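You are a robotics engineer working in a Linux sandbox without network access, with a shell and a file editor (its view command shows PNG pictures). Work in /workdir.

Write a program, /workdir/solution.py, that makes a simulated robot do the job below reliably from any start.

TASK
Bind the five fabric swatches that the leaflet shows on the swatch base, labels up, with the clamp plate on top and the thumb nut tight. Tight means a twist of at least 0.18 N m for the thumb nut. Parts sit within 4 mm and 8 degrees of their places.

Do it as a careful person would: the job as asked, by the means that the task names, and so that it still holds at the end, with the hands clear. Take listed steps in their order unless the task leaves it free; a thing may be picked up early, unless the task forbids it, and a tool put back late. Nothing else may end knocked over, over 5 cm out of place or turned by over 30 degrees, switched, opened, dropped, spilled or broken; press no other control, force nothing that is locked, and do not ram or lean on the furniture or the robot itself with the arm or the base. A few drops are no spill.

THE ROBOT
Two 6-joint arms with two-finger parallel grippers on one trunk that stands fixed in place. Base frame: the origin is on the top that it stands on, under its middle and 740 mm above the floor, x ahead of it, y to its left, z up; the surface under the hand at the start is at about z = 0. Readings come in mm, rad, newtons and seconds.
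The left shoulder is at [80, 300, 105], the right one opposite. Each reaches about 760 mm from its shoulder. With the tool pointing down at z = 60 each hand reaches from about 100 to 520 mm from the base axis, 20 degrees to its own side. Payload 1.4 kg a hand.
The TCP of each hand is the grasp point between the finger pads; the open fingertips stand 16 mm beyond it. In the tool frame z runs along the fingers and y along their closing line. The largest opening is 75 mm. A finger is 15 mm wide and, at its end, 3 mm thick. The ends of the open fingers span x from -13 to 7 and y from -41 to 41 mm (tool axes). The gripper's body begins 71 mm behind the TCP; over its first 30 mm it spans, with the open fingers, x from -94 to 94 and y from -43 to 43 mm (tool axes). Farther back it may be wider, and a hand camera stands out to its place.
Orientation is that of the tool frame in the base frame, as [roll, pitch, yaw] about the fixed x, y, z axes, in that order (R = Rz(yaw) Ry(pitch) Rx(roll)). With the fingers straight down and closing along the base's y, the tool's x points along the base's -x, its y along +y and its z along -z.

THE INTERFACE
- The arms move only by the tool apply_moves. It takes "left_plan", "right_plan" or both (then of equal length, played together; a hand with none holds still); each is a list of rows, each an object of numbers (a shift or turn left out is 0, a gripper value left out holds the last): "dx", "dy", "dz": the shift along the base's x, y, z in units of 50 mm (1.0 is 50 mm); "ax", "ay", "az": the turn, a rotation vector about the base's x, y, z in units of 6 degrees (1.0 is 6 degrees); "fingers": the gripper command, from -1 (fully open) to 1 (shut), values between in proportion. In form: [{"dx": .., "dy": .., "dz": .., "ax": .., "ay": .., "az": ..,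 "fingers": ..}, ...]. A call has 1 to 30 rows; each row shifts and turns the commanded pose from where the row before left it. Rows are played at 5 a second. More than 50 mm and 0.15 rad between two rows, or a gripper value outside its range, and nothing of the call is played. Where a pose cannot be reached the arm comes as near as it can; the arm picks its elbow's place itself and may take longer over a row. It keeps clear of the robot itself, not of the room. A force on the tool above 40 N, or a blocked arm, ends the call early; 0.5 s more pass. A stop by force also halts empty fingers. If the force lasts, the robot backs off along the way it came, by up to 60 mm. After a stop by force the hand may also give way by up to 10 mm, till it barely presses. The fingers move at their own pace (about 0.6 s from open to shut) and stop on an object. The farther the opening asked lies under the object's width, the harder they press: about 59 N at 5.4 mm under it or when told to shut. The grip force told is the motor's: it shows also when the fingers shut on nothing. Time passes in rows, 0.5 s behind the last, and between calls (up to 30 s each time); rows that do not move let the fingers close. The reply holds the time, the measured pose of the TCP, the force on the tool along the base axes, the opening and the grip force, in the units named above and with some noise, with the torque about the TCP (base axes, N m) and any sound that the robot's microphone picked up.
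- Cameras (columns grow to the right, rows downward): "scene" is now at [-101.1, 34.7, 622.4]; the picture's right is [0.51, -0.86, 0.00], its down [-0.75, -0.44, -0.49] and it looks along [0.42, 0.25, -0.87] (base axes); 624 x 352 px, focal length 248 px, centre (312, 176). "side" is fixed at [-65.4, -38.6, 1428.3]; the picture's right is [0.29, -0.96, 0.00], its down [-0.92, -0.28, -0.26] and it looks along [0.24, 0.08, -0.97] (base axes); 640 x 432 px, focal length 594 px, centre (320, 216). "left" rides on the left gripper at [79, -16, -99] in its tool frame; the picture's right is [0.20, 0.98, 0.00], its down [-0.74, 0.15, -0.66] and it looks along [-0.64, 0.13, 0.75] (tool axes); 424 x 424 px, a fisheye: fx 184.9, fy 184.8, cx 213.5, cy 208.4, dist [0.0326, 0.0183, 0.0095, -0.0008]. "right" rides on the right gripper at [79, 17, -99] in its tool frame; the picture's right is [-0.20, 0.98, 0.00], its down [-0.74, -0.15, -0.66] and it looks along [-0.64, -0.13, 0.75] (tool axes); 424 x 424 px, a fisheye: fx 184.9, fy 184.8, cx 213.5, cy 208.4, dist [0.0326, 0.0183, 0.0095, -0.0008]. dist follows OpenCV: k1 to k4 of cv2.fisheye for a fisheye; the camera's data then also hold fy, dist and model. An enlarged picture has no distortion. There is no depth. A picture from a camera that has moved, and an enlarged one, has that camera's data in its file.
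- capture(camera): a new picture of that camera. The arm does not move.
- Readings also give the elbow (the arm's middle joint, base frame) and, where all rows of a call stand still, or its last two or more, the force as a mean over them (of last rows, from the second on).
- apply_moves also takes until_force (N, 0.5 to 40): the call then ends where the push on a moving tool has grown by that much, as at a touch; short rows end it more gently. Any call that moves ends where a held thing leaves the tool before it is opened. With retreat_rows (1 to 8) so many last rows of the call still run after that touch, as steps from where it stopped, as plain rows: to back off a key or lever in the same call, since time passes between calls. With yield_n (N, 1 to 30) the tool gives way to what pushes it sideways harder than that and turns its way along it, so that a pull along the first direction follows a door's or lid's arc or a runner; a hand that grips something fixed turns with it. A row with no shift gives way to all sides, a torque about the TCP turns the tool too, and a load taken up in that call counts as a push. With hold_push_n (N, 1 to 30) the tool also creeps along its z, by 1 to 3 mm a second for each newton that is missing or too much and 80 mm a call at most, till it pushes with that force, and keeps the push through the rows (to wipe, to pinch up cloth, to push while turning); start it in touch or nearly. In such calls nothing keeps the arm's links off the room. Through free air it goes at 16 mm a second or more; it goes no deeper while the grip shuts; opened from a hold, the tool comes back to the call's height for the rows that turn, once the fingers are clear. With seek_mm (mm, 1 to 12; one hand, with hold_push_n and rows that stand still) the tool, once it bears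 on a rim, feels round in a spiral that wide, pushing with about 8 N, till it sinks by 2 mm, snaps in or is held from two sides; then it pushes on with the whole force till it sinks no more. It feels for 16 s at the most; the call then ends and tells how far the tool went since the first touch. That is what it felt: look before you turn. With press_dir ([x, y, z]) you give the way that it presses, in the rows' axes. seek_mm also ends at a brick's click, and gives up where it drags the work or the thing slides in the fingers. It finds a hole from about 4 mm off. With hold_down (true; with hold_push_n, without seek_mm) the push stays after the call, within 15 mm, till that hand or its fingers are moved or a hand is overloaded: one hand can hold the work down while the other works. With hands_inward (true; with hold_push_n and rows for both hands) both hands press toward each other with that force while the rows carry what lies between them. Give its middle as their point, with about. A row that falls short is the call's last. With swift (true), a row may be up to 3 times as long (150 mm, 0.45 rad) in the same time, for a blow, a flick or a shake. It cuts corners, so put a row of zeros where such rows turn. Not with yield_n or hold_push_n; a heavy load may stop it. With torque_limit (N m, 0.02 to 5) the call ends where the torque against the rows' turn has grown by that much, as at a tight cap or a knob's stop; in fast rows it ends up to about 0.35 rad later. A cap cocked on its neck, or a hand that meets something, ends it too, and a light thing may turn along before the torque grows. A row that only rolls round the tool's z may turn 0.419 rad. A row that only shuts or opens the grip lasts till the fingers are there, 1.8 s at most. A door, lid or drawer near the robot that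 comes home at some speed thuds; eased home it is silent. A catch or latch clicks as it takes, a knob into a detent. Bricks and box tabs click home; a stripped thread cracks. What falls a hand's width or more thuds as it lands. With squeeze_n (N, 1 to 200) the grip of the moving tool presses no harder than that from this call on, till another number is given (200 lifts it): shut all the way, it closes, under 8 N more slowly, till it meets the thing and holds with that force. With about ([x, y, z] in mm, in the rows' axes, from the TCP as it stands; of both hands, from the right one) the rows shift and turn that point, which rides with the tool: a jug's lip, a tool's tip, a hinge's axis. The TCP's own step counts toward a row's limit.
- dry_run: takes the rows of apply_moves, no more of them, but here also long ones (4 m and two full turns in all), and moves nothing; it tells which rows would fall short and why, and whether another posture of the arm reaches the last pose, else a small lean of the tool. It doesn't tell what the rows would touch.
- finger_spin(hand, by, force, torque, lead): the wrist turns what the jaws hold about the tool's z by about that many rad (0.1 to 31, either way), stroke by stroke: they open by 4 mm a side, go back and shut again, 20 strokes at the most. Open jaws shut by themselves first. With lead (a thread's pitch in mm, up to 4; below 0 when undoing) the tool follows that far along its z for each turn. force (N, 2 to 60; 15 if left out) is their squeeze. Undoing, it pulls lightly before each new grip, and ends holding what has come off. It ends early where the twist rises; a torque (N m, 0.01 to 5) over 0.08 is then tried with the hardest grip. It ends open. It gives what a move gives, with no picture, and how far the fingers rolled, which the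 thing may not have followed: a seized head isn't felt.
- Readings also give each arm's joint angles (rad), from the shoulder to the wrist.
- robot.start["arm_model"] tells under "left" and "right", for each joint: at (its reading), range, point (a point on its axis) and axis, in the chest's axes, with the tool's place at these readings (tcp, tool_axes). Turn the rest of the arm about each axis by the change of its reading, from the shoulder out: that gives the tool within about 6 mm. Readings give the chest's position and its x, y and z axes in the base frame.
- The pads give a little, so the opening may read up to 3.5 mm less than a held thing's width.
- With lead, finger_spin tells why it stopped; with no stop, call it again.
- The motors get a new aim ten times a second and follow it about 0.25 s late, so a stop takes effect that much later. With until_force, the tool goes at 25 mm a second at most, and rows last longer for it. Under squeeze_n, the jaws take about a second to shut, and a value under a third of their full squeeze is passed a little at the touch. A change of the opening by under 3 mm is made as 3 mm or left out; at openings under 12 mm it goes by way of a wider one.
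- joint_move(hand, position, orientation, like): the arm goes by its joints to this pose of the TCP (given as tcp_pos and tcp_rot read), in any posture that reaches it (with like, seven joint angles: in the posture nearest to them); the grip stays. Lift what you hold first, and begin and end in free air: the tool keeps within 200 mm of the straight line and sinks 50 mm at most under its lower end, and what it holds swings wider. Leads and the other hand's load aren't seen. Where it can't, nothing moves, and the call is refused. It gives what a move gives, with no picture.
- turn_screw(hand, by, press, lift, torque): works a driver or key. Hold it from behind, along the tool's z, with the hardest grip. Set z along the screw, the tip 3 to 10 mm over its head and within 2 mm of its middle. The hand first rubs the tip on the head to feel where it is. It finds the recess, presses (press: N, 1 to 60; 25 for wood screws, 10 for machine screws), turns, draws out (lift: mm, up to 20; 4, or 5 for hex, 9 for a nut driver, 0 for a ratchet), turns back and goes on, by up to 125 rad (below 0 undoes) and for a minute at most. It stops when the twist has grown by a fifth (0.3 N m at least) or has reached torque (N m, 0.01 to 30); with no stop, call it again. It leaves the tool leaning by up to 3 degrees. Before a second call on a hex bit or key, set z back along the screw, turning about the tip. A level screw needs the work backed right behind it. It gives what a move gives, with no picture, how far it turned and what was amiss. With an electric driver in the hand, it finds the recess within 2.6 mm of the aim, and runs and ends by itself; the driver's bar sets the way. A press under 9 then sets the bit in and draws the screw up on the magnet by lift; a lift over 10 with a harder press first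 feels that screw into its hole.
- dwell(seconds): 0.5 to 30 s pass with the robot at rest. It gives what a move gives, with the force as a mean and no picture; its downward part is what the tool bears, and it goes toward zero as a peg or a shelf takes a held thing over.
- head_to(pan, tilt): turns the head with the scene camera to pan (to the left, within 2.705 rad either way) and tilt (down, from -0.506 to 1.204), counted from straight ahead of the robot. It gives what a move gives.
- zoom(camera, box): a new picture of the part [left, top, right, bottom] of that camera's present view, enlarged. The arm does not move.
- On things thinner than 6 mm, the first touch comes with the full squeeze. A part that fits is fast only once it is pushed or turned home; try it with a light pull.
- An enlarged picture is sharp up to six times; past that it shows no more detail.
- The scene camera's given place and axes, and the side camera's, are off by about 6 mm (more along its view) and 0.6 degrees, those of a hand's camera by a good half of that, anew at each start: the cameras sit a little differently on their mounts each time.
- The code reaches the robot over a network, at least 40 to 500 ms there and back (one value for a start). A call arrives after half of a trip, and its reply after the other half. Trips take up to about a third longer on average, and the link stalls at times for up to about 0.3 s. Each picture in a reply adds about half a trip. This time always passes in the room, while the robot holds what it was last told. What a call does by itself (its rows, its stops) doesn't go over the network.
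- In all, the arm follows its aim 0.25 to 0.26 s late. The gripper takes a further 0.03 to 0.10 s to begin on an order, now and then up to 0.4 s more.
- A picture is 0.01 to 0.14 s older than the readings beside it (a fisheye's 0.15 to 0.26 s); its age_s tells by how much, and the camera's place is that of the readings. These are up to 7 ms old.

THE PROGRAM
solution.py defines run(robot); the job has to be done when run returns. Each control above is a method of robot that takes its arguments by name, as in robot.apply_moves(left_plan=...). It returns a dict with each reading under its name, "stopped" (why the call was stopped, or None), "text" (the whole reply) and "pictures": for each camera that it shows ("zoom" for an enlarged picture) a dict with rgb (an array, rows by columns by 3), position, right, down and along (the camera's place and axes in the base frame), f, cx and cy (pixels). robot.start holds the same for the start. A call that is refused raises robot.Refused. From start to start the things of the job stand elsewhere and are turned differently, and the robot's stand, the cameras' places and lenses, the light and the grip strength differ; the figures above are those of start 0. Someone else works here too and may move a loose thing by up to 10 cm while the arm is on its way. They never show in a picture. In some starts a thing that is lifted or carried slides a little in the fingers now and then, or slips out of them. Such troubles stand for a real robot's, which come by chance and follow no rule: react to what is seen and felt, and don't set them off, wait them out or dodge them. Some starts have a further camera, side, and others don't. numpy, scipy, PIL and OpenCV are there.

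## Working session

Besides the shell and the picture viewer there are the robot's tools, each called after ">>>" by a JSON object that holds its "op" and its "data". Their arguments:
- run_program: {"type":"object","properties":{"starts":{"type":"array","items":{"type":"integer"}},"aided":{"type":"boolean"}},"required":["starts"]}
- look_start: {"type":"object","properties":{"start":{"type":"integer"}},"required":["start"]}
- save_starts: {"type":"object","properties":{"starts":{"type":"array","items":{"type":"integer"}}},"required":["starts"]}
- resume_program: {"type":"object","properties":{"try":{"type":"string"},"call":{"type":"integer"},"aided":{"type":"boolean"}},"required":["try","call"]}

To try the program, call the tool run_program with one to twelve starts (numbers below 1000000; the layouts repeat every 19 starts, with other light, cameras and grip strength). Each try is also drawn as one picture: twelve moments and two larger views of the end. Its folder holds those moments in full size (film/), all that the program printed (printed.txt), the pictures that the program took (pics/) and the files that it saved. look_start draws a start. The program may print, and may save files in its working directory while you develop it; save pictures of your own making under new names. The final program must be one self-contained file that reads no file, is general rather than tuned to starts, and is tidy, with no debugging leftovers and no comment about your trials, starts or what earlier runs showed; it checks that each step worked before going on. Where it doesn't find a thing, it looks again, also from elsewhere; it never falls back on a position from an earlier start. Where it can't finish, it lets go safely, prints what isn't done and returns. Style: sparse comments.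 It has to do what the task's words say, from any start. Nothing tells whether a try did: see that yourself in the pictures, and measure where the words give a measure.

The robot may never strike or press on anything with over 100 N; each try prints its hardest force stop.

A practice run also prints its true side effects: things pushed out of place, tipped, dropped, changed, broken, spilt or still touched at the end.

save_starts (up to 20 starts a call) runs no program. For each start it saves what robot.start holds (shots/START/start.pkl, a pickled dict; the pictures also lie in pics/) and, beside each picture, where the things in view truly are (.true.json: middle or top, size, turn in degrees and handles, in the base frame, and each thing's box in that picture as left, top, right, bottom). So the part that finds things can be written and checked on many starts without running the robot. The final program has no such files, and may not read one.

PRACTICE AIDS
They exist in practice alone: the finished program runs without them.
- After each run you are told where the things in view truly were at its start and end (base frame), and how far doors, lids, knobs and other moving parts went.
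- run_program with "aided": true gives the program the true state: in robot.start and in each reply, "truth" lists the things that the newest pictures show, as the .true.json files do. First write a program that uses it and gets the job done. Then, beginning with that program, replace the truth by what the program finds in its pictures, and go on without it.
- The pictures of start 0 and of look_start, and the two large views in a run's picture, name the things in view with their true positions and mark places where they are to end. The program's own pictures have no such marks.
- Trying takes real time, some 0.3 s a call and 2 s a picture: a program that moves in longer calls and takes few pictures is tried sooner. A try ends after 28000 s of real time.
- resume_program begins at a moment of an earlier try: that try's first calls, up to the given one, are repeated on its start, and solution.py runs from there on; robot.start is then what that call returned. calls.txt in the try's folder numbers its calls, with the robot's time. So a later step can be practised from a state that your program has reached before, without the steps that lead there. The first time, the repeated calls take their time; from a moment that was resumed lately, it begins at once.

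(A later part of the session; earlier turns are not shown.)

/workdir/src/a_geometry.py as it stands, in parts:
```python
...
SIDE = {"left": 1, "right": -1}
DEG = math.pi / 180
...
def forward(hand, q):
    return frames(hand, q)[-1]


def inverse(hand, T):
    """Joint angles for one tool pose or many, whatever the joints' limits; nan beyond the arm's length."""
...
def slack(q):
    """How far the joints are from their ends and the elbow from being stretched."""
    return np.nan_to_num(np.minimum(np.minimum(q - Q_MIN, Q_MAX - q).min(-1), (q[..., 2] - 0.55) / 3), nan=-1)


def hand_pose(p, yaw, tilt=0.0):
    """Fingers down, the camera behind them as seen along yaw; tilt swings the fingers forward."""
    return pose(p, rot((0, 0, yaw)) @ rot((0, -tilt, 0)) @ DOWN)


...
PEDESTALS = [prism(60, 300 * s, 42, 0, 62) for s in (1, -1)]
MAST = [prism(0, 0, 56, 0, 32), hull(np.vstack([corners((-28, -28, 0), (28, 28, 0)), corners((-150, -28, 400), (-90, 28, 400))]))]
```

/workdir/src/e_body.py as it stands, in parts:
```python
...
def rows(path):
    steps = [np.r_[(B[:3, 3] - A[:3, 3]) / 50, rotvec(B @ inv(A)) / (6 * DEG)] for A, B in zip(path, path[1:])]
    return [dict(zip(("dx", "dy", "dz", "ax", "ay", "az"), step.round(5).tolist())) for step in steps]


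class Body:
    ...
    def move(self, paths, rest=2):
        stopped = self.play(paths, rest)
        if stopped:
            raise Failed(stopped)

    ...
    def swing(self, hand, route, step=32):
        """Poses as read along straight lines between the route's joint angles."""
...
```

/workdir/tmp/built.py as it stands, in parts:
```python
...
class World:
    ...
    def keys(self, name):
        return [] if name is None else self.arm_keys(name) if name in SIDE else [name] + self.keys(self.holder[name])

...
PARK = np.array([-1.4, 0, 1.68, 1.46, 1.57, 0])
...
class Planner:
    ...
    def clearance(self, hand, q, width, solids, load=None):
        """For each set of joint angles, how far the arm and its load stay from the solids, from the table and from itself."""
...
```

```bash
cd /workdir; cat src/b_things.py; cat exp/hook.py; cat tools/bd.sh; cat tools/sub.py; cat exp/p1.py; cat exp/dev.py
```

```text
# ---------------------------------------------------------------- the things

ORDER = ["blue", "green", "orange", "brown", "cream", "plate"]
THICK = 10.0
BASE_TOP = 18.0
POSTS = [(0.0, 87.0), (30.0, 76.0)]
POST_RADIUS = 3.0
NUT_HEIGHT = 14.0
PITCH = 1.0


def level(name):
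    """The height of a part's underside in the finished stack."""
    return BASE_TOP + THICK * (ORDER + ["nut"]).index(name)


def seats(name):
    """The turns that leave a part as it is."""
    if name == "nut":
        return [flat(0, 0, yaw) for yaw in np.arange(0, 360, 20) * DEG]
    return [np.eye(4)] + [flat(30, 0, math.pi)] * (name == "plate")


def line(a, b, step, brighter=0):
    """Points and directions along an edge; brighter is 1 or -1 where its left or right side is known to be so."""
    a, b = np.array(a, float), np.array(b, float)
    n = max(2, int(norm(b - a) / step))
    return a + np.outer((np.arange(n) + 0.5) / n, b - a), np.tile((b - a) / norm(b - a), (n, 1)), np.full(n, brighter)


def ring(x, z, radius, step):
    n = int(np.clip(2 * math.pi * radius / step, 8, 40))
    a = np.arange(n) * 2 * math.pi / n
    return (np.column_stack([x + radius * np.cos(a), radius * np.sin(a), np.full(n, z)]),
            np.column_stack([np.sin(a), -np.cos(a), np.zeros(n)]), np.zeros(n))


def flanks(x, radius, z0, z1, eye, step):
    toward = math.atan2(eye[1], eye[0] - x)
    spread = math.acos(min(1.0, radius / math.hypot(eye[0] - x, eye[1])))
    ends = [(x + radius * math.cos(a), radius * math.sin(a)) for a in (toward + spread, toward - spread)]
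    return [line((*ends[0], z1), (*ends[0], z0), step), line((*ends[1], z0), (*ends[1], z1), step)]


class Block:
    """A flat box. Its edges() are the lines that a camera at eye sees, as points and directions."""
    periods = 2
    rounding = 0.0

    def __init__(self, x0, x1, half, height, colour):
        self.lo, self.hi = np.array([x0, -half, 0.0]), np.array([x1, half, height])
        self.colour, self.pale = np.array(colour), colour[0] > -0.25
        self.middle = (self.lo + self.hi) / 2
        self.shape = Shape(corners(self.lo, self.hi), 12)
        self.solids = [self.shape.solid]
        self.footprint = np.array(list(itertools.product(
            np.linspace(x0, x1, math.ceil((x1 - x0) / 20) + 1), np.linspace(-half, half, math.ceil(half / 12) + 1), [3])))

    def outline(self):
        (x0, y0, _), (x1, y1, _) = self.lo, self.hi
        return np.array([(x0, y0), (x0, y1), (x1, y1), (x1, y0)])

    def edges(self, eye, pixel):
        out, top, step = [], self.hi[2], max(2.5, 7 * pixel)
        points = self.outline()
        for a, b in zip(points, np.roll(points, -1, 0)):
            along = (b - a) / norm(b - a)
            a, b, outward = a + 2 * along, b - 2 * along, np.array([-along[1], along[0]])
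            facing = (eye[:2] - a) @ outward
            side = top * facing / norm(eye - (*(a + b) / 2, top)) / pixel

            def rim(z, rise, brighter=0):
                """The line on a rounded edge along which the surface looks up by that angle."""
                inset = self.rounding * (1 - math.cos(rise)) * outward
                z += self.rounding * (math.sin(rise) - (1 if z else -1))
                return line((*a - inset, z), (*b - inset, z), step, brighter)

            grazing = math.atan2(-facing, eye[2] - top)
            if side > 6:
                out += [rim(0, grazing), rim(top, math.pi / 4)]
            elif side > 0 and not self.pale:
                out.append(rim(0, grazing, 1))
            else:
                out.append(rim(top, math.pi / 4, -1) if side > 0.7 else rim(top, grazing))
        return out


class Swatch(Block):
    periods = 1

    def __init__(self, length, colour):
        super().__init__(-20, length - 20, 28, THICK, colour)
        self.label = self.hi[0] - 12

    def edges(self, eye, pixel):
        out, step = super().edges(eye, pixel), max(2.0, 5 * pixel)
        out += [ring(x, THICK + 0.2, radius, step) for radius, coarsest in ((3.45, 0.9), (6.6, 0.45))
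                for x, _ in POSTS if pixel < coarsest]
        if pixel < 1.0:
            a, b = self.label - 6.05, self.label + 6.05
            out += [line((a, -14, THICK), (a, 14, THICK), step), line((b, 14, THICK), (b, -14, THICK), step)]
        return out


class Plate(Block):
    def __init__(self, colour):
        super().__init__(-20, 50, 28, THICK, colour)

    def edges(self, eye, pixel):
        holes = [ring(x, THICK, 3.65, max(1.5, 5 * pixel)) for x, _ in POSTS]
        return super().edges(eye, pixel) + (holes if pixel < 0.9 else [])


class Base(Block):
    periods = 1
    rounding = 2.0

    def __init__(self, colour):
        super().__init__(-35, 220, 47, BASE_TOP, colour)
        self.solids += [prism(x, 0, POST_RADIUS, BASE_TOP, top) for x, top in POSTS]

    def edges(self, eye, pixel):
        out = super().edges(eye, pixel)
        if pixel < 0.8:
            for x, top in POSTS:
                out += flanks(x, POST_RADIUS - 0.1, BASE_TOP + 6, top - 3, eye, max(3.0, 5 * pixel))
                points, ways, signs = ring(x, top - 1.1, POST_RADIUS - 0.1, max(0.8, 2.5 * pixel))
                far = (points[:, :2] - (x, 0)) @ (eye[:2] - (x, 0)) < 0
                out.append((points[far], ways[far], signs[far]))
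        return out


class Nut(Block):
    periods = 0

    def __init__(self, colour):
        super().__init__(-13, 13, 13, NUT_HEIGHT, colour)
        self.solids = [prism(0, 0, 12.2, 0, NUT_HEIGHT)]

    def edges(self, eye, pixel):
        step = max(1.5, 4 * pixel)
        points, ways, signs = ring(0, 0, 12.7, step)
        facing = (points[:, :2] * (eye[:2] - points[:, :2])).sum(1) > 0
        points[:, 2] = np.where(facing, 4.1, NUT_HEIGHT - 0.6)
        out = [(points[k], ways[k], signs[k]) for k in (facing, ~facing) if k.any()]
        if facing.sum() > len(facing) / 3:
            out += flanks(0, 12.8, 5, NUT_HEIGHT - 2, eye, step)
        return out + ([ring(0, NUT_HEIGHT, 3.25, step)] if pixel < 0.9 else [])


def jaw_edges():
    """The outline of the open fingertips as the hand's own camera sees it."""
    inner = [(4, 0.66, 17.3), (-6.3, 0.66, 17.2), (-15.6, 0.62, 6.8)]
    outer = [(5.1, 3.6, 15), (5.1, 7.55, -7)]
    return [line(np.multiply(a, (1, s, 1)) + (0, s * OPEN / 2, 0), np.multiply(b, (1, s, 1)) + (0, s * OPEN / 2, 0), 0.8)
            for s in (1, -1) for a, b in (inner[:2], inner[1:], outer)]


# Colours are relative to the table's: brightness, red over green and blue over green, as logarithms.
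THINGS = {
    "pink book": Block(-105, 105, 74, 18, (-0.32, 0.36, 0.02)),
    "brown book": Block(-105, 105, 74, 18, (-0.98, 0.26, -0.19)),
    "base": Base((-0.18, 0.08, -0.19)),
    "blue": Swatch(210, (-0.86, -0.14, 0.29)),
    "green": Swatch(185, (-0.73, -0.14, -0.42)),
    "orange": Swatch(160, (-0.71, 0.53, -0.43)),
    "purple": Swatch(160, (-0.74, 0.37, 0.33)),
    "brown": Swatch(135, (-0.65, 0.17, -0.14)),
    "cream": Swatch(110, (-0.07, 0.04, -0.11)),
    "grey": Swatch(110, (-0.47, -0.01, 0.05)),
    "plate": Plate((-0.96, 0.32, -0.22)),
    "nut": Nut((-0.45, 0.2, -0.48)),
}
LEAFLET_FACE = np.array([(0, -210, 0), (0, 210, 0), (148, 210, 265), (148, -210, 265)], float)
LEAFLET = np.vstack([LEAFLET_FACE, [(195, -210, 0), (195, 210, 0)]])


# ==== dev hooks
import pickle,time,os,base64,zlib,traceback
np.set_printoptions(precision=2,suppress=True,linewidth=190)
LOG=[];EV=[];ST={'calls':0,'depth':0,'job':None}
def draw(W,view,names):
    im=view.rgb[:,:,::-1].copy();os_=W.outlines(view,[n for n in names if n in W.known() or n in SIDE],W.x)
    for o,(px,n) in zip(os_,W.traces(os_,W.x)):
        e=view.edge_offsets(px,n,o.signs,2.5)
        for p,ee in zip(px,e): cv2.circle(im,tuple(p.round().astype(int)),1,(0,255,0) if abs(ee)<1.6 else (0,0,255),-1)
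    return im
def say(*a):
    j=ST['job'];EV.append('%4d %6.1f %s%s'%(ST['calls'],j.body.reply['time_s'] if j else 0,' '*ST['depth'],' '.join(str(x) for x in a)))
def P3(T): return '(%.1f,%.1f,%.1f|%.1f)'%(*T[:3,3],heading(T)/DEG)
def fmt(a): return P3(a) if isinstance(a,np.ndarray) and a.shape==(4,4) else '..' if isinstance(a,np.ndarray) and a.size>6 or isinstance(a,list) and a and not isinstance(a[0],(str,int,float)) else '%.2f'%a if isinstance(a,float) else str(a)
def trace(cls,name,after=None,before=True):
    f=getattr(cls,name)
    def g(self,*a,**k):
        if before: say(name,*map(fmt,a))
        ST['depth']+=1
        try: r=f(self,*a,**k)
        except Failed as e:
            if not getattr(e,'said',0): say('FAIL',e);e.said=1
            raise
        finally: ST['depth']-=1
        if after: after(self,r,*a,**k)
        return r
    setattr(cls,name,g)
for n in 'search take put_down shift_base sight lower recover start_nut lose'.split():
    if hasattr(Job,n): trace(Job,n)
def rel(W,n):
    T=inv(W.pose('base'))@W.pose(n);return '%s %s'%(T[:3,3],rotvec(T)/DEG)
trace(Job,'peck',lambda s,r,n,h,*a:say('peck',a[0],n,a[1][:2],'%.1f'%(a[2]/DEG if len(a)>2 else 0),'at',r[0][:2],'sunk %.1f'%r[1],'now',rel(s.world,n),'Fz',s.body.reply[h+'_contact_force'][2]),False)
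trace(Body,'steer',lambda s,r,*a:say('steer left',r,'trim',s.trim,'F',s.reply[a[0]+'_contact_force']) if norm(r)>2.5 else None,False)
trace(Job,'centre',lambda s,r,*a:say('centre',r[:2]),False)
trace(Job,'thread_second',lambda s,r,n,h:say('second',r,rel(s.world,n)),False)
trace(Job,'turn',lambda s,r,h,G,a,b,*x,**k:say('turn %.0f %.0f'%(a/DEG,r/DEG),'Tz',s.body.reply[h+'_torque'][2],'w',s.world.width[h],'z %.1f'%s.offset('nut')[2]) if b<a else None,False)
_note=Body.note
def note(s,r):
    _note(s,r)
    for l in r.get('text','').split('\n'):
        if any(w in l for w in('sound','heard','thud','crack','click','short','reach','near')) and ST['job']: say('SOUND',l[:200])
Body.note=note
trace(Job,'approach',lambda s,r,n,h,G,*a:say('round',(inv(s.world.pose(n)@G)@s.world.tool(h))[:3,3],'F',s.body.reply[h+'_contact_force'],'trim',s.body.trim),False)
trace(Body,'fingers',lambda s,r,h,w,**k:say('fingers',w,'->',r,s.reply[h+'_finger_force']) if w<1 else None,False)
trace(Planner,'route',lambda s,r,h,g:say('route',h,len(r),s.world.tool(h,np.array(r))[:,:3,3].round().tolist()) if len(r)>2 else None,False)
trace(Body,'play',lambda s,r,*a,**k:say('STOP',r) if r else None,False)
def keep(W,views,names,tag):
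    for v in views: LOG.append(('%d %s'%(ST['calls'],tag),v.camera,None,cv2.imencode('.jpg',draw(W,v,names),[1,88])[1]))
def _study(s,r,views): say('study',views[0].camera,' '.join(n[:3] if ' ' not in n else n[0]+'B' for n in r),'| lost',*[n for n in THINGS if n not in s.world.holder],*['propped %s %s slope %.0f'%(n,P3(s.world.pose(n)),slope(s.world.pose(n))/DEG) for n in s.world.known() if s.world.propped(n)]);keep(s.world,views,THINGS,'study')
trace(Job,'study',_study,False)
_fit=World.fit
def fit(self,views,names,needed=()):
    if views[0].camera in SIDE and RAW and (needed or RAW>1): RAWS.append((ST['calls'],{k:v for k,v in views[0].__dict__.items() if k not in('smooth','tensor')},list(names),list(needed),zlib.compress(pickle.dumps(self.__dict__))))
    ST['fit']=(views,names);r=_fit(self,views,names,needed);ST['verdict']=r
    if len(names)>8 and any(not r[n] and self.holder.get(n)!='base' for n in r): say('doubt',[n for n in r if not r[n]])
    return r
World.fit=fit;RAW=1;RAWS=[]
def _inspect(s,r,h,names,pts):
    W=s.world;say('inspect',names,r if r else ST['verdict'],*([rel(W,names[1])] if len(names)>1 else []));keep(W,*ST['fit'],'insp '+names[-1]+('' if r else ' BAD'))
trace(Job,'inspect',_inspect,False)
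class Counting:
    def __init__(s,r): s.r=r;s.start=r.start;s.Refused=r.Refused
    def __getattr__(s,n):
        f=getattr(s.r,n)
        def g(**k): ST['calls']+=1;return f(**k)
        return g
def snapshot(j): return pickle.dumps(({k:v for k,v in j.world.__dict__.items()},j.body.aim,{c:{k:(v if k!='rgb' else np.zeros(v.shape,np.uint8)) for k,v in p.items()} for c,p in j.body.whole.items()},{k:v for k,v in j.__dict__.items() if k not in('world','body','planner')},ST['calls']))
SNAP={}
_step=Job.step
def step(self): SNAP[ST['calls']]=zlib.compress(snapshot(self));say('== step');return _step(self)
Job.step=step
RESUME=None
def run(robot):
    t0=time.time();j=Job(Counting(robot));ST['job']=j
    if RESUME:
        w,j.body.aim,j.body.whole,d,ST['calls']=pickle.loads(zlib.decompress(base64.b64decode(RESUME)));j.world.__dict__.update(w);j.__dict__.update(d);Job.prepare=lambda s:None
    try: (EXPERIMENT(j) if 'EXPERIMENT' in globals() else j.work())
    except SystemExit: pass
    except Exception: say(traceback.format_exc());print(traceback.format_exc()[-700:])
    finally:
        open('events.txt','w').write('\n'.join(EV)+'\n');pickle.dump(LOG,open('log.pkl','wb'));pickle.dump(SNAP,open('snap.pkl','wb'))
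        if RAWS: pickle.dump(RAWS,open('raw.pkl','wb'))
        print('END',len(j.world.stack()),'calls',ST['calls'],'pecks',sum(' peck 0' in e for e in EV),sum(' peck 1' in e for e in EV),'real %.0f'%(time.time()-t0))
#!/bin/sh
# bd.sh [exp name|-] [run dir prefix] [call]
cd /workdir; cat src/[a-y]_*.py exp/hook.py > solution.py
if [ -n "$1" ] && [ "$1" != "-" ]; then cat exp/$1.py >> solution.py; fi
if [ -n "$2" ]; then python3 -c "
import pickle,glob,base64
S=pickle.load(open(sorted(glob.glob('runs/*$2*'))[-1]+'/snap.pkl','rb'));print('RESUME=%r'%base64.b64encode(S[$3]))" >> solution.py; fi
python3 -m py_compile solution.py
def sub(f,a,b):
    f=f if '/' in f else [g for g in __import__('glob').glob('/workdir/src/%s_*.py'%f)][0]
    s=open(f).read(); assert s.count(a)==1,(f,s.count(a),a); open(f,'w').write(s.replace(a,b))
def between(f,a,b,new):
    f=[g for g in __import__('glob').glob('/workdir/src/%s_*.py'%f)][0]
    s=open(f).read(); assert s.count(a)==1,(f,s.count(a),a); i=s.index(a); j=s.index(b,i+1) if b else len(s); open(f,'w').write(s[:i]+new+s[j:])
from dev import *
def layout(i):
    T=pickle.load(open(f'/workdir/tmp/layout{i}.pkl','rb'));T=list(T.values()) if isinstance(T,dict) else T
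    W=World();W.q={h:PARK.copy() for h in SIDE};W.width={h:75 for h in SIDE}
    for t in T:
        n=short(t['name'])
        if n in THINGS: W.put(n,truth_pose(t))
        if n=='leaflet': W.leaflet=flat(*t['centre'][:2],math.radians(t['yaw']+90))@pose((-96,0,0))
    return W
def gs(G): return 'x%d y%d t%d'%(G[0,3],(heading(G@pose(R=DOWN))/DEG),round(math.asin(G[2,0])/DEG))
def sim(W,verbose=False):
    P=Planner(W,lambda h,q:True);out=[];carries=0
    def travel(h,T):
        o=[x for x in SIDE if x!=h][0]
        if abs(W.q[o]-PARK).max()>.1: P.route(o,PARK);W.q[o]=PARK.copy()
        q=W.joints(h,T);r=P.route(h,q);W.q[h]=q
        if len(r)>2: out.append('~'*(len(r)-2))
    def carry(name,h,G,spot):
        travel(h,shifted(W.pose(name)@G,(0,0,HOVER)));W.put(name,inv(G),h);W.width[h]=56
        out.append('%s:%s(%s)'%(name[:2],h[0],gs(G)))
        if spot is None:
            _,seat=P.binding_quality(name,h,G);travel(h,W.pose('base')@shifted(seat@G,aside(name,h,seat@G)+(0,0,7)));W.put(name,pose((0,0,level(name))),'base');W.q[h]=W.joints(h,W.pose('base')@shifted(seat@G,(0,0,100)))
        else:
            travel(h,shifted(spot@G,(0,0,HOVER)));W.put(name,spot);out.append('>(%d,%d,%d)'%(*spot[:2,3],heading(spot)/DEG))
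        W.width[h]=75
    try:
      for it in range(30):
        todo=[n for n in ORDER+['nut'] if n not in W.stack()]
        if not todo: break
        if not P.workable(W.pose('base'),395):
            h,G,goal,bl,sw=P.shift()
            if bl: carry(*P.carry(bl[0],[sw]));carries+=1;continue
            travel(h,shifted(W.pose('base')@G,(0,0,62)));d=goal[:2,3]-W.pose('base')[:2,3];out.append('BASE:%s(%s) %d %d %d'%(h[0],gs(G),*d,wrap(heading(goal)-heading(W.pose('base')))/DEG));W.put('base',goal);W.q[h]=W.joints(h,shifted(goal@G,(0,0,62)));continue
        carry(*P.carry(todo[0]));carries+=1
    except Failed as e: out.append('FAILED %s'%e)
    return carries,out
if __name__=='__main__':
  for i in eval(sys.argv[1]):
    t=time.time();c,out=sim(layout(i));print(i,c,'%.0fs'%(time.time()-t),' '.join(out),flush=True)
import sys,pickle,glob,time,os
sys.path[:0]=['/workdir/tools']
from mont import mont
_src=''.join(open(f).read() for f in sorted(glob.glob('/workdir/src/[a-y]_*.py')))
open('/workdir/tmp/built.py','w').write(_src)
exec(compile(_src,'/workdir/tmp/built.py','exec'))
np.set_printoptions(precision=2,suppress=True,linewidth=170)
NAMES={'swatch base':'base','clamp plate':'plate','thumb nut':'nut','pink catalogue':'pink book','brown catalogue':'brown book'}
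def short(n): return NAMES.get(n,'far' if 'catalogue' in n else n.split()[0])
def truth_pose(t):
    th=THINGS[short(t['name'])];T=flat(t['centre'][0],t['centre'][1],math.radians(t['yaw']-90))
    return T@pose(-th.middle*(1,1,0))
def rundir(s): return glob.glob(f'/workdir/runs/00[78]_start{s}')[0]
def mkview(l):
    r=l['read'];return View(l['cam'],l['pic'],{h:np.delete(np.array(r[h+'_joint angles']),2) for h in SIDE},{h:r[h+'_width'] for h in SIDE})
def load(s):
    L=pickle.load(open((rundir(s) if isinstance(s,int) else s)+'/log.pkl','rb'))
    for l in L: l['view']=mkview(l)
    return L
def draw(W,view,names=None,k=1.5,solids=False):
    im=cv2.resize(view.rgb[:,:,::-1],None,fx=k,fy=k,interpolation=cv2.INTER_CUBIC);eye=W.eye(view)
    if solids:
        u,v=np.meshgrid(np.arange(0,im.shape[1],2),np.arange(0,im.shape[0],2));d=(np.dstack([u,v]).reshape(-1,2)/k-view.centre)/view.focal
        if view.fisheye is None: D=np.c_[d,np.ones(len(d))]
        else:
            r=norm(d)+1e-9;t=r.copy()
            for _ in range(8): t=r/np.polyval([*view.fisheye[::-1],1],t*t)
            D=np.c_[d/r[:,None]*np.sin(t)[:,None],np.cos(t)]
        m=hidden(W.robot_solids(view)+FOOT_PLATES,eye[:3,3],apply(eye,D*2000)).reshape(u.shape).astype(np.uint8)
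        cs,_=cv2.findContours(m,cv2.RETR_LIST,cv2.CHAIN_APPROX_NONE);cv2.drawContours(im,[c*2 for c in cs],-1,(255,255,0),1)
    os_=W.outlines(view,names or list(W.holder),W.x)
    for o,(px,n) in zip(os_,W.traces(os_,W.x)):
        e=view.edge_offsets(px,n,o.signs,2.5)
        for p,ee in zip(px,e): cv2.circle(im,tuple(((p+.5)*k-.5).round().astype(int)),1,(0,255,0) if abs(ee)<1.6 else (0,0,255),-1)
    return im
```

```bash
cd /workdir; ls runs | tail -14; for s in 52 55 59; do d=$(ls -d runs/029*start$s); echo "#### $s"; n=$(grep -n "FAIL" $d/events.txt | head -1 | cut -d: -f1); sed -n "$((n-12)),$((n+14))p" $d/events.txt | cut -c1-260; done
```

```text
025_start51
026_start47
027_start47
028_start47
029_start52
029_start53
029_start54
029_start55
029_start56
029_start58
029_start59
029_start60
029_start61
029_start62
#### 52
  27   43.1  fingers 0 -> 35.7 53.7
  33   54.9  study left bas pur bro | lost brown book
  33   54.9 == step
  33   54.9 take blue right (132.8,0.0,18.0|180.0)
  37   69.8    doubt ['pink book']
  37   69.8   study right blu pur pla nut | lost brown book
  39   72.8   inspect ['blue'] True
  44   79.0  round [ 1.4  -0.68 -0.25] F [5.5, -3.3, 3.7] trim [ 1.64  0.8  -1.59]
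  45   81.0  fingers 0 -> 55.1 54.0
  46   83.4 put_down blue right (275.7,-8.0,0.0|-165.6)
  46   83.4  route right 4 [[559.0, -284.0, 66.0], [230.0, -63.0, 132.0], [215.0, -77.0, 110.0], [148.0, -41.0, 64.0]]
  49   96.2  study right bas blu gre pur | lost brown book
  49   96.2  FAIL the place is no longer free
  49   96.2 recover
  51  100.0 == step
  51  100.0 put_down blue right (199.1,-31.3,0.0|-148.9)
  51  100.0  route right 4 [[141.0, -44.0, 74.0], [139.0, -71.0, 101.0], [133.0, -120.0, 89.0], [84.0, -101.0, 64.0]]
  53  104.3  study right bas blu | lost brown book
  54  107.1    SOUND right hand out of reach, approached as far as the arm can: row 6 (row 6: the arm would meet the robot's body; short by 4.0 mm and 0.0 rad)
  54  107.1    FAIL the arm falls short
  54  107.1 recover
  56  110.6 == step
  56  110.6 put_down blue right (199.1,-31.3,0.0|-148.9)
  58  112.8   doubt ['purple']
  58  112.8  study right bas blu | lost brown book
  59  115.5    SOUND right hand out of reach, approached as far as the arm can: row 5 (row 5: the arm would meet the robot's body; short by 4.0 mm and 0.0 rad)
  59  115.5    FAIL the arm falls short
#### 55
   5    5.4 search
  13    6.7  study scene bB bas blu gre ora pur bro cre gre pla | lost pink book nut
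  15   21.0  study left bB bas ora cre gre | lost pink book nut
  18   29.1  study right bas blu pur bro | lost pink book nut
  21   38.7  study left bas gre ora cre | lost pink book nut
  24   49.6  study right bas blu gre pur cre | lost pink book nut
  27   60.0  study left bB ora gre | lost pink book nut
  30   69.5  study right blu pur pla nut | lost pink book
  30   69.5 == step
  30   69.5 take blue right (12.7,0.0,17.8|180.0)
  33   74.4   study right bas blu pur bro nut | lost pink book
  34   76.3    SOUND right hand out of reach, approached as far as the arm can: row 3 (row 3: the arm would meet the robot's body; short by 11.0 mm and 0.0 rad)
  34   76.3    FAIL the arm falls short
  34   76.3 recover
  36   79.2 == step
  36   79.2 take blue right (12.7,0.0,17.8|180.0)
  38   81.1   study right bas blu pur bro nut | lost pink book
  39   82.9    SOUND right hand out of reach, approached as far as the arm can: row 3 (row 3: the arm would meet the robot's body; short by 4.0 mm and 0.0 rad)
  39   82.9    FAIL the arm falls short
  39   82.9 recover
  41   86.0 == step
  41   86.0 take blue right (12.7,0.0,17.8|180.0)
  43   87.9   study right bas blu pur bro nut | lost pink book
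  44   89.7    SOUND right hand out of reach, approached as far as the arm can: row 3 (row 3: the arm would meet the robot's body; short by 7.0 mm and 0.0 rad)
  44   89.7    FAIL the arm falls short
  44   89.7 recover
  46   92.6 == step
#### 59
 374  588.1  centre [-2.54  0.58]
 383  598.9  peck 1 plate [-2.15  0.58] 0.8 at [-2.42 -0.47] sunk 0.5 now [-2.49 -1.52 75.51] [-0.27 -0.2   0.41] Fz 13.2
 394  612.7  peck 1 plate [-2.15  0.58] 2.0 at [-1.72  0.47] sunk 7.3 now [-1.71  0.95 68.71] [-0.06 -0.35  1.4 ] Fz 2.7
 394  612.7 second True [-1.71  0.95 68.71] [-0.06 -0.35  1.4 ]
 394  612.7 lower plate left
 398  617.7  inspect ['base', 'plate'] True [-0.04  0.57 67.98] [-0.    0.03 -0.91]
 398  617.7 == step
 398  617.7 take nut right (0.0,0.0,18.0|-140.0)
 399  622.1   route left 3 [[317.0, 41.0, 119.0], [341.0, 344.0, 153.0], [95.0, 534.0, 162.0]]
 400  628.5   route right 3 [[104.0, -528.0, 159.0], [188.0, -384.0, 108.0], [173.0, -334.0, 73.0]]
 402  634.0   study right pB pur nut | lost brown book
 403  635.8    SOUND right hand out of reach, approached as far as the arm can: row 1 (row 1: the arm would meet the robot's body; short by 10.0 mm and 0.0 rad)
 403  635.8    FAIL the arm falls short
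 403  635.8 recover
 405  638.7 == step
 405  638.7 take nut right (0.0,0.0,18.0|-140.0)
 407  642.2   study right pB pur nut | lost brown book
 408  644.1    SOUND right hand out of reach, approached as far as the arm can: row 1 (row 1: the arm would meet the robot's body; short by 11.0 mm and 0.0 rad)
 408  644.1    FAIL the arm falls short
 408  644.1 recover
 409  645.5 == step
 409  645.5 take nut right (0.0,0.0,18.0|-140.0)
 411  648.9   study right pB pur nut | lost brown book
 412  650.8    SOUND right hand out of reach, approached as far as the arm can: row 1 (row 1: the arm would meet the robot's body; short by 11.0 mm and 0.0 rad)
 412  650.8    FAIL the arm falls short
 412  650.8 recover
 414  653.7 == step
```

```bash
cd /workdir; cat src/c_world.py
```

```text
# ---------------------------------------------------------------- pictures

class View:
    """A picture with its lens, the camera's pose as read, and the arms' state at the time."""

    def __init__(self, camera, picture, q, width):
        self.camera, self.q, self.width = camera, dict(q), dict(width)
        axes = np.column_stack([picture["right"], picture["down"], picture["along"]])
        self.read = pose(picture["position"], Rotation.from_matrix(axes).as_matrix())
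        if camera in SIDE:
            motors = inverse(camera, self.read @ inv(LENS[camera]))
            if np.isfinite(motors).all():
                self.q[camera] = trail(q[camera], motors)
        self.focal = np.array([picture["f"], picture.get("fy", picture["f"])])
        self.centre = np.array([picture["cx"], picture["cy"]]) - 0.5
        self.fisheye = picture.get("dist") if picture.get("model") == "fisheye" else None
        self.rgb = np.asarray(picture["rgb"])
        self.size = np.array(self.rgb.shape[1::-1])
        self.smooth = cv2.GaussianBlur(self.rgb.astype(np.float32), (0, 0), 0.7)
        self.tensor = None

    def project(self, points):
        """Pixels of points given in the camera's frame."""
        if self.fisheye is None:
            return points[..., :2] / np.maximum(points[..., 2:], 1e-3) * self.focal + self.centre
        r = norm(points[..., :2]) + 1e-9
        t = np.arctan2(r, points[..., 2])
        bent = t * np.polyval([*self.fisheye[::-1], 1], t * t)
        return points[..., :2] * (bent / r)[..., None] * self.focal + self.centre

    def shows(self, pixels, border=4):
        inside = ((pixels > border) & (pixels < self.size - 1 - border)).all(-1)
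        if self.fisheye is not None:
            inside &= norm((pixels - self.centre) / self.focal) < 1.17
        return inside

    def sample(self, pixels, image=None):
        pixels = np.asarray(pixels, np.float32)
        grid = pixels.reshape(len(pixels), -1, 2)
        found = cv2.remap(self.smooth if image is None else image, grid, None, cv2.INTER_LINEAR,
                          borderMode=cv2.BORDER_REPLICATE)
        return found.reshape(pixels.shape[:-1] + (-1,))

    def edge_offsets(self, pixels, normals, signs, reach):
        """How far along its normal the best edge lies from each pixel; nan where there is none."""
        s = np.arange(-reach - 1.5, reach + 1.51, 0.5)
        across = pixels[:, None] + s[:, None] * normals[:, None]
        tangents = normals[:, None, ::-1] * (1, -1)
        profile = sum(self.sample(across + k * tangents) for k in (-1.5, -0.5, 0.5, 1.5)) / 4
        change = profile[:, 2:] - profile[:, :-2]
        slopes = cv2.GaussianBlur(norm(change) * (change.sum(-1) * signs[:, None] >= 0), (5, 1), 1)
        a, b, c, s = slopes[:, :-2], slopes[:, 1:-1], slopes[:, 2:], s[2:-2]
        merit = np.where((b > a) & (b >= c) & (b > 2.5), b * np.exp(-0.7 * (s / reach) ** 2), 0)
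        rows, best = np.arange(len(pixels)), merit.argmax(1)
        a, b, c = a[rows, best], b[rows, best], c[rows, best]
        return np.where(merit[rows, best] > 0, s[best] + 0.25 * (a - c) / np.minimum(a - 2 * b + c, -1e-6), np.nan)

    def edge_strength(self, pixels, normals):
        """From 0 to 1, how well an edge with that normal is borne out near each pixel."""
        if self.tensor is None:
            gx, gy = (cv2.Sobel(self.smooth, cv2.CV_32F, *d, scale=1 / 8) for d in ((1, 0), (0, 1)))
            tensor = np.dstack([(gx * gx).sum(2), (gx * gy).sum(2), (gy * gy).sum(2)])
            self.tensor = cv2.GaussianBlur(tensor / (tensor[..., :1] + tensor[..., 2:] + 60), (0, 0), 2)
        nx, ny = normals[..., 0], normals[..., 1]
        weights = np.stack([1.5 * nx * nx - 0.5 * ny * ny, 4 * nx * ny, 1.5 * ny * ny - 0.5 * nx * nx], -1)
        return (self.sample(pixels, self.tensor) * weights).sum(-1) / 1.5


class Outline:
    """The points of one thing that lie on edges in one view."""

    def __init__(self, view, name, edges):
        self.view, self.name = view, name
        self.points, self.ways, self.signs = (np.concatenate(part) for part in zip(*edges))
        self.groups = np.repeat(np.arange(len(edges)), [len(edge[0]) for edge in edges])

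    def keep(self, chosen):
        self.points, self.ways, self.signs, self.groups = (
            part[chosen] for part in (self.points, self.ways, self.signs, self.groups))

    def project(self, eye, T):
        relative = inv(eye) @ T
        pixels = self.view.project(apply(relative, self.points))
        tangents = self.view.project(apply(relative, self.points + 0.1 * self.ways)) - pixels
        return pixels, tangents[:, ::-1] * (1, -1) / (norm(tangents)[:, None] + 1e-12)

    def rates(self, eye, T):
        """How the pixels move with a shift and a turn (about the base origin) of the thing."""
        points, back = apply(T, self.points), inv(eye)
        pixels = self.view.project(apply(back, points))
        moves = [0 * points + axis for axis in np.eye(3)] + [np.cross(axis, points) for axis in np.eye(3)]
        return np.stack([(self.view.project(apply(back, points + 1e-5 * m)) - pixels) / 1e-5 for m in moves], -1)


# ---------------------------------------------------------------- what is where

def spread(mm, degrees):
    return np.r_[np.broadcast_to(mm, 3), np.broadcast_to(degrees, 3) * DEG]


LYING = spread((4, 4, 0.02), (0.02, 0.02, 4))
PROPPED = spread((4, 4, 3), (4, 3, 4))
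IN_HAND = spread((2.0, 0.5, 1.5), (1, 2.5, 1))
ON_POSTS = spread((0.45, 0.4, 0.15), (0.1, 0.1, 1.6))
ON_THREAD = spread((0.25, 0.25, 0.8), 0.3)
PLAY = np.array([0.08, 0.08, 0.08, 0.16, 0.16, 0.2]) * DEG
EDGE_NOISE = 1.2


class World:
    """One Kalman filter for the errors of the arms and cameras and for the poses of the things.

    A thing's pose is kept relative to its holder: the table (None), a hand or the swatch base.
    """

    def __init__(self):
        priors = {"scene": spread((4, 4, 8), 0.6)}
        for hand in SIDE:
            priors[hand, "foot"] = spread(14, (0.7, 0.7, 0.2))
            priors[hand, "joints"] = np.array([0.8, 1, 1, 3, 2.5, 2]) * DEG
            priors[hand, "sag"] = np.array([0.3, 0.3, 0.3, 0.3, 0.3, 0.3]) * DEG
            priors[hand, "play"] = PLAY
            priors[hand] = spread((2.2, 2.2, 4), 0.4)
        priors.update({name: LYING for name in THINGS})
        self.index = {key: np.arange(6 * k, 6 * k + 6) for k, key in enumerate(priors)}
        self.x = np.zeros(6 * len(priors))
        self.P = np.diag(np.concatenate(list(priors.values())) ** 2)
        self.nominal, self.holder, self.pivot, self.doubt = {}, {}, {}, {}
        self.q, self.width, self.seen_at = {}, {}, {}
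        self.leaflet = None
        self.random = np.random.default_rng(0)
        for hand in SIDE:
            q = inverse(hand, hand_pose((380, 280 * SIDE[hand], 100), 0))
            tcp = self.tool(hand, q)[:3, 3]
            J = self.jacobian(lambda x: shifted(self.tool(hand, q, x), -tcp), self.arm_keys(hand))[:3]
            self.P -= self.P @ J.T @ np.linalg.solve(J @ self.P @ J.T + 25 * np.eye(3), J @ self.P)

    def arm_keys(self, hand):
        return [(hand, part) for part in ("foot", "joints", "sag", "play")]

    def foot(self, hand, x):
        return pose(shoulder(hand)) @ twist(x[self.index[hand, "foot"]]) @ pose(-shoulder(hand))

    def joint_errors(self, hand, q, x):
        a, b, c = np.moveaxis(np.cumsum(q[..., 1:4], -1) - (0, math.pi / 2, math.pi), -1, 0)
        roll = q[..., 5]
        loads = np.stack([q[..., 0], np.sin(a), np.cos(b), 2 * np.sin(c) + np.cos(roll), np.sin(roll), roll], -1)
        return x[self.index[hand, "joints"]] + x[self.index[hand, "play"]] + x[self.index[hand, "sag"]] * loads

    def tool(self, hand, q=None, x=None):
        """Where the tool truly is when the joints read q."""
        q, x = self.q[hand] if q is None else q, self.x if x is None else x
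        return self.foot(hand, x) @ forward(hand, q + self.joint_errors(hand, q, x))

    def joints(self, hand, T):
        """What the joints must read for the tool to be truly at T."""
        q = inverse(hand, inv(self.foot(hand, self.x)) @ T)
        return q - self.joint_errors(hand, q - self.joint_errors(hand, q, self.x), self.x)

    def eye(self, view, x=None):
        x = self.x if x is None else x
        mount = view.read if view.camera == "scene" else self.tool(view.camera, view.q[view.camera], x) @ LENS[view.camera]
        return mount @ twist(x[self.index[view.camera]])

    def own(self, name, x=None):
        """A thing's pose relative to its holder."""
        x, pivot = self.x if x is None else x, self.pivot[name]
        return self.nominal[name] @ pose(pivot) @ twist(x[self.index[name]]) @ pose(-pivot)

    def pose(self, name, q=None, x=None):
        if name is None:
            return np.eye(4)
        if name in SIDE:
            return self.tool(name, (q or self.q)[name], x)
        return self.pose(self.holder[name], q, x) @ self.own(name, x)

    def solids(self, name):
        return [placed(solid, self.pose(name)) for solid in THINGS[name].solids]

    def keys(self, name):
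        return [] if name is None else self.arm_keys(name) if name in SIDE else [name] + self.keys(self.holder[name])

    def put(self, name, T, holder=None):
        """Notes a thing's pose relative to its holder, with as much doubt as that holder leaves."""
        i, pivot = self.index[name], THINGS[name].middle
        if holder in SIDE:
            doubt, pivot = IN_HAND, apply(inv(T), PADS)
        elif holder:
            doubt, pivot = (ON_THREAD, pivot) if name == "nut" else (ON_POSTS, np.array([15.0, 0, 0]))
        else:
            doubt = LYING if abs(T[2, 3]) < 1 and slope(T) < DEG else PROPPED
        self.nominal[name], self.holder[name], self.pivot[name], self.doubt[name] = T, holder, pivot, doubt
        self.x[i] = self.P[i, :] = self.P[:, i] = 0
        self.P[i, i] = doubt ** 2

    def relabel(self, name, turn):
        """Takes another frame for a part that looks the same in it."""
        i, back = self.index[name], np.kron(np.eye(2), turn[:3, :3].T)
        self.nominal[name], self.pivot[name] = self.nominal[name] @ turn, apply(inv(turn), self.pivot[name])
        self.x[i], self.P[i, :] = back @ self.x[i], back @ self.P[i, :]
        self.P[:, i] = self.P[:, i] @ back.T

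    def loosen(self, name, share=1.0):
        """Allows for a thing having moved since it was last seen."""
        self.P[self.index[name], self.index[name]] += (share * self.doubt[name]) ** 2
        if name == "base":
            for part in self.stack():
                self.put(part, pose((0, 0, self.own(part)[2, 3] if part == "nut" else level(part))), "base")

    def propped(self, name):
        return self.holder[name] is None and self.doubt[name][2] > 1

    def forget(self, name):
        self.holder.pop(name, None)

    def known(self):
        """The things whose place is known."""
        return [name for name, holder in self.holder.items() if holder != "base" or "base" in self.holder]

    def stack(self):
        return [name for name in ORDER + ["nut"] if self.holder.get(name) == "base"]

    def held(self, hand):
        return next((name for name, holder in self.holder.items() if holder == hand), None)

    def jacobian(self, function, keys, x=None):
        x = self.x if x is None else x
        back, J = inv(function(x)), np.zeros((6, len(x)))
        for i in np.concatenate([self.index[key] for key in keys]):
            step = x.copy()
            step[i] += 1e-6
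            D = (function(step) @ back) / 1e-6
            J[:, i] = D[0, 3], D[1, 3], D[2, 3], D[2, 1], D[0, 2], D[1, 0]
        return J

    def age(self, hand, q):
        """The joints' play is known the less the farther they have moved since the last picture."""
        moved = abs(q - self.seen_at.get(hand, q))
        self.seen_at[hand] = q
        keep = np.exp(-(moved + moved.max()) / 0.8)
        i = self.index[hand, "play"]
        self.x[i] *= keep
        self.P[i, :] *= keep[:, None]
        self.P[:, i] *= keep
        self.P[i, i] += PLAY ** 2 * (1 - keep ** 2)

    def arm_shapes(self, hand, q, width):
        """The arm's shapes with their poses, from the shoulder to the fingers; the camera's stalk comes last."""
        links = [self.foot(hand, self.x) @ F for F in frames(hand, q + self.joint_errors(hand, q, self.x))]
        fingers = [(shape, links[-1] @ pose((0, s * width / 2, 0))) for s in FINGERS for shape in FINGERS[s]]
        return list(zip(LINK_SHAPES, links)) + fingers + [(shape, links[-1]) for shape in PALM + [CAMERA_STALK]]

    def arm_solids(self, hand, q, width):
        return [placed(shape.solid, T) for shape, T in self.arm_shapes(hand, q, width)]

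    def robot_solids(self, view):
        solids = PEDESTALS + MAST
        for hand in SIDE:
            solids = solids + self.arm_solids(hand, view.q[hand], view.width[hand])[:-1 if hand == view.camera else None]
        return solids

    def outlines(self, view, names, x):
        eye, robot, out = self.eye(view, x), self.robot_solids(view), []
        poses = {name: self.pose(name, view.q, x) for name in self.known()}
        solids = {name: [placed(solid, T) for solid in THINGS[name].solids] for name, T in poses.items()}
        for name in names:
            if name in SIDE:
                out.append(Outline(view, name, jaw_edges()))
                continue
            thing, T = THINGS[name], poses[name]
            local = apply(inv(T), eye[:3, 3])
            pixel = norm(local - np.clip(local, thing.lo, thing.hi) / 2 - thing.middle / 2) / view.focal[0]
            if pixel > 2.2:
                continue
            outline = Outline(view, name, thing.edges(local, pixel))
            spots = apply(T, outline.points)
            seen = view.shows(view.project(apply(inv(eye), spots)))
            if seen.sum() < 8:
                continue
            others = [solid for other in solids if other != name for solid in solids[other]]
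            seen &= ~hidden(robot + others, eye[:3, 3], spots, 0.5 + 1.5 * pixel)
            for solid in solids[name][1:]:
                seen &= ~hidden([solid], eye[:3, 3], spots, 1.0) | (distance(solid, spots) < 0.5)
            outline.keep(seen)
            if seen.sum() >= 8 and np.linalg.eigvalsh(outline.ways.T @ outline.ways)[1] > 2.5:
                out.append(outline)
        return out

    def linearise(self, outlines, x):
        """For each outline, how its pixels move with the state."""
        eyes, things, out = {}, {}, []
        for o in outlines:
            view = o.view
            if view not in eyes:
                keys = [view.camera] + (self.arm_keys(view.camera) if view.camera in SIDE else [])
                eyes[view] = self.jacobian(lambda y: self.eye(view, y), keys, x)
            if o.name not in things:
                things[o.name] = self.jacobian(lambda y: self.pose(o.name, view.q, y), self.keys(o.name), x)
            out.append(o.rates(self.eye(view, x), self.pose(o.name, view.q, x)) @ (things[o.name] - eyes[view]))
        return out

    def traces(self, outlines, x):
        eyes = {view: self.eye(view, x) for view in {o.view for o in outlines}}
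        return [o.project(eyes[o.view], self.pose(o.name, o.view.q, x)) for o in outlines]

    def guesses(self, outlines):
        """States to start a fit from: the present one and, if it is vague, the best of many drawn round it."""
        rates = self.linearise(outlines, self.x)
        root = np.linalg.cholesky(self.P + 1e-14 * np.eye(len(self.x)))
        if max(np.median(norm((J @ root).reshape(len(J), -1))) for J in rates) < 3:
            return [self.x]
        traces = self.traces(outlines, self.x)
        every = max(1, sum(len(J) for J in rates) // 250)

        def merit(draws):
            total = 0
            for o, J, (pixels, normals) in zip(outlines, rates, traces):
                moved = pixels[::every] + np.moveaxis(J[::every] @ (root @ draws.T), 2, 0)
                total = total + o.view.edge_strength(moved, normals[::every]).sum(1)
            return total

        draws = self.random.normal(size=(1500, len(self.x))) * 1.15
        for width in (0.25, 0.12):
            best = draws[np.argsort(-merit(draws))[:12]]
            trials = best[:, None] + width * self.random.normal(size=(12, 60, len(self.x)))
            trials[:, 0] = best
            draws = trials[np.arange(12), merit(trials.reshape(720, -1)).reshape(12, 60).argmax(1)]
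        return [self.x + root @ draw for draw in draws[np.argsort(-merit(draws))[:3]]] + [self.x]

    def refine(self, views, names, x):
        """Pulls the outlines onto the pictures' edges. Returns state, covariance and what each edge bore out."""
        prior = np.linalg.inv(self.P + 1e-14 * np.eye(len(x)))
        for reach in (9, 6, 4, 2.5, 2.5):
            if reach in (9, 4):
                outlines = [o for view in views for o in self.outlines(view, names, x)]
                if not outlines:
                    return x, self.P, {}
                rates = self.linearise(outlines, x)
            traces = self.traces(outlines, x)
            offsets = np.concatenate([o.view.edge_offsets(*trace, o.signs, reach) for o, trace in zip(outlines, traces)])
            J = np.vstack([np.einsum("ni,nik->nk", normals, R) for (_, normals), R in zip(traces, rates)])
            found, offsets, step = np.isfinite(offsets), np.nan_to_num(offsets), np.zeros(len(x))
            for scale in (1, 0.5, 0.3, 0.25):
                weights = found / (1 + ((offsets - J @ step) / (scale * reach)) ** 2) ** 2 / EDGE_NOISE ** 2
                information = prior + J.T @ (J * weights[:, None])
                left = offsets - J @ step
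                step = np.linalg.solve(information, J.T @ (weights * offsets) + prior @ (self.x - x))
            x = x + step
        hits, tally = found & (abs(left) < 1.6), {}
        for o, part in zip(outlines, np.split(hits, np.cumsum([len(o.points) for o in outlines]))):
            tally.setdefault(o.name, []).extend(
                (part[o.groups == g].sum(), (o.groups == g).sum()) for g in np.unique(o.groups))
        return x, np.linalg.inv(information), tally

    def fit(self, views, names, needed=()):
        """Learns from the views. Returns, for the things in view, whether they are where they were thought to be.

        Nothing is learnt unless the needed things are borne out.
        """
        names, verdict = [name for name in names if name in self.known() or name in SIDE], {}
        for view in views:
            if view.camera in SIDE:
                self.age(view.camera, view.q[view.camera])
        outlines = [o for view in views for o in self.outlines(view, names, self.x)]
        starts = self.guesses(outlines) if outlines else []
        while starts:
            best = None
            for start in starts:
                result = self.refine(views, names, start)
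                hits, total = np.sum([(0, 0)] + [edge for edges in result[2].values() for edge in edges], 0)
                if best is None or hits > best[0]:
                    best = hits, result
                if hits > 0.88 * total:
                    break
            x, P, tally = best[1]
            good = {name: borne_out(edges) for name, edges in tally.items()}
            verdict.update(good)
            if all(good.values()):
                if any(part in good for part in self.stack()):
                    verdict["base"] = good["base"] = True
                if all(good.get(name) for name in needed):
                    self.x, self.P = x, (P + P.T) / 2
                break
            names = [name for name in tally if good[name]]
            starts = [x] if names else []
        return verdict


def borne_out(edges):
    """Whether enough of a thing's edges, each given as (points found, points tried), were found."""
    shares = [hits / tried for hits, tried in edges if tried >= 3]
    hits, tried = np.sum(edges, 0)
    return bool(len(shares) >= 2 and hits > 0.55 * tried and np.mean(shares) > 0.62)
```

```bash
cd /workdir; cat > exp/d1.py <<'E'
def EXPERIMENT(j):
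    W,B=j.world,j.body;R=B.robot
    B.move({hand: B.swing(hand, [W.q[hand], np.r_[W.q[hand][0], PARK[1:]], PARK]) for hand in SIDE}, 3)
    def dry(h,poses):
        r=R.dry_run(**{h+'_plan':rows([B.aim[h],*poses])});return r
    h='right'
    lead=list(forward(h,np.linspace(W.q[h],np.r_[0,PARK[1:]],4)[1:]))
    r=dry(h,lead+[hand_pose((x,y,z),0.9) for x,y,z in((250,-100,100),(100,-50,60),(30,-10,30),(100,-50,60),(250,-100,100),(300,-200,60))]);print(r.keys());print(r['text'])
    r=dry(h,[hand_pose((300,-100,60),0.3)]);print(r['text'])
    r=dry(h,lead+[hand_pose((x,y,z),0.0) for x,y,z in((250,-300,100),(120,-300,20),(250,-300,100),(300,-200,60))]);print(r['text'])
    rng=np.random.default_rng(int(B.reply['left_tcp_pos'][0]*10)+int(W.q['left'][1]*1e4)%97+int(R.start['left_tcp_pos'][2]*10));out=[];t0=time.time()
    while len(out)<700 and time.time()-t0<450:
        h=['left','right'][rng.integers(2)];s=SIDE[h]
        if rng.random()<.5: p=np.array([rng.uniform(40,280),s*rng.uniform(120,470),17.])
        else: p=np.array([rng.uniform(40,230),s*rng.uniform(-130,190),17.])
        T=hand_pose(p,rng.uniform(-np.pi,np.pi),rng.choice([0,0,12,-12,24,-24,35,-35])*DEG)
        q=inverse(h,T)
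        if not slack(q)>0.03: continue
        g,hh,own=j.planner.clearance(h,q[None],75,MAST+PEDESTALS)
        if min(g[0],own[0])<-30 or (g[0]>49 and own[0]>60): continue
        out.append((h,q,dry(h,list(forward(h,np.linspace(W.q[h],np.r_[q[0],PARK[1:]],4)[1:]))+list(forward(h,np.linspace(np.r_[q[0],PARK[1:]],q,9)[1:])))['text']))
    pickle.dump(out,open('dry.pkl','wb'));print(len(out))
E
tools/bd.sh d1
```

```text
(no output)
```

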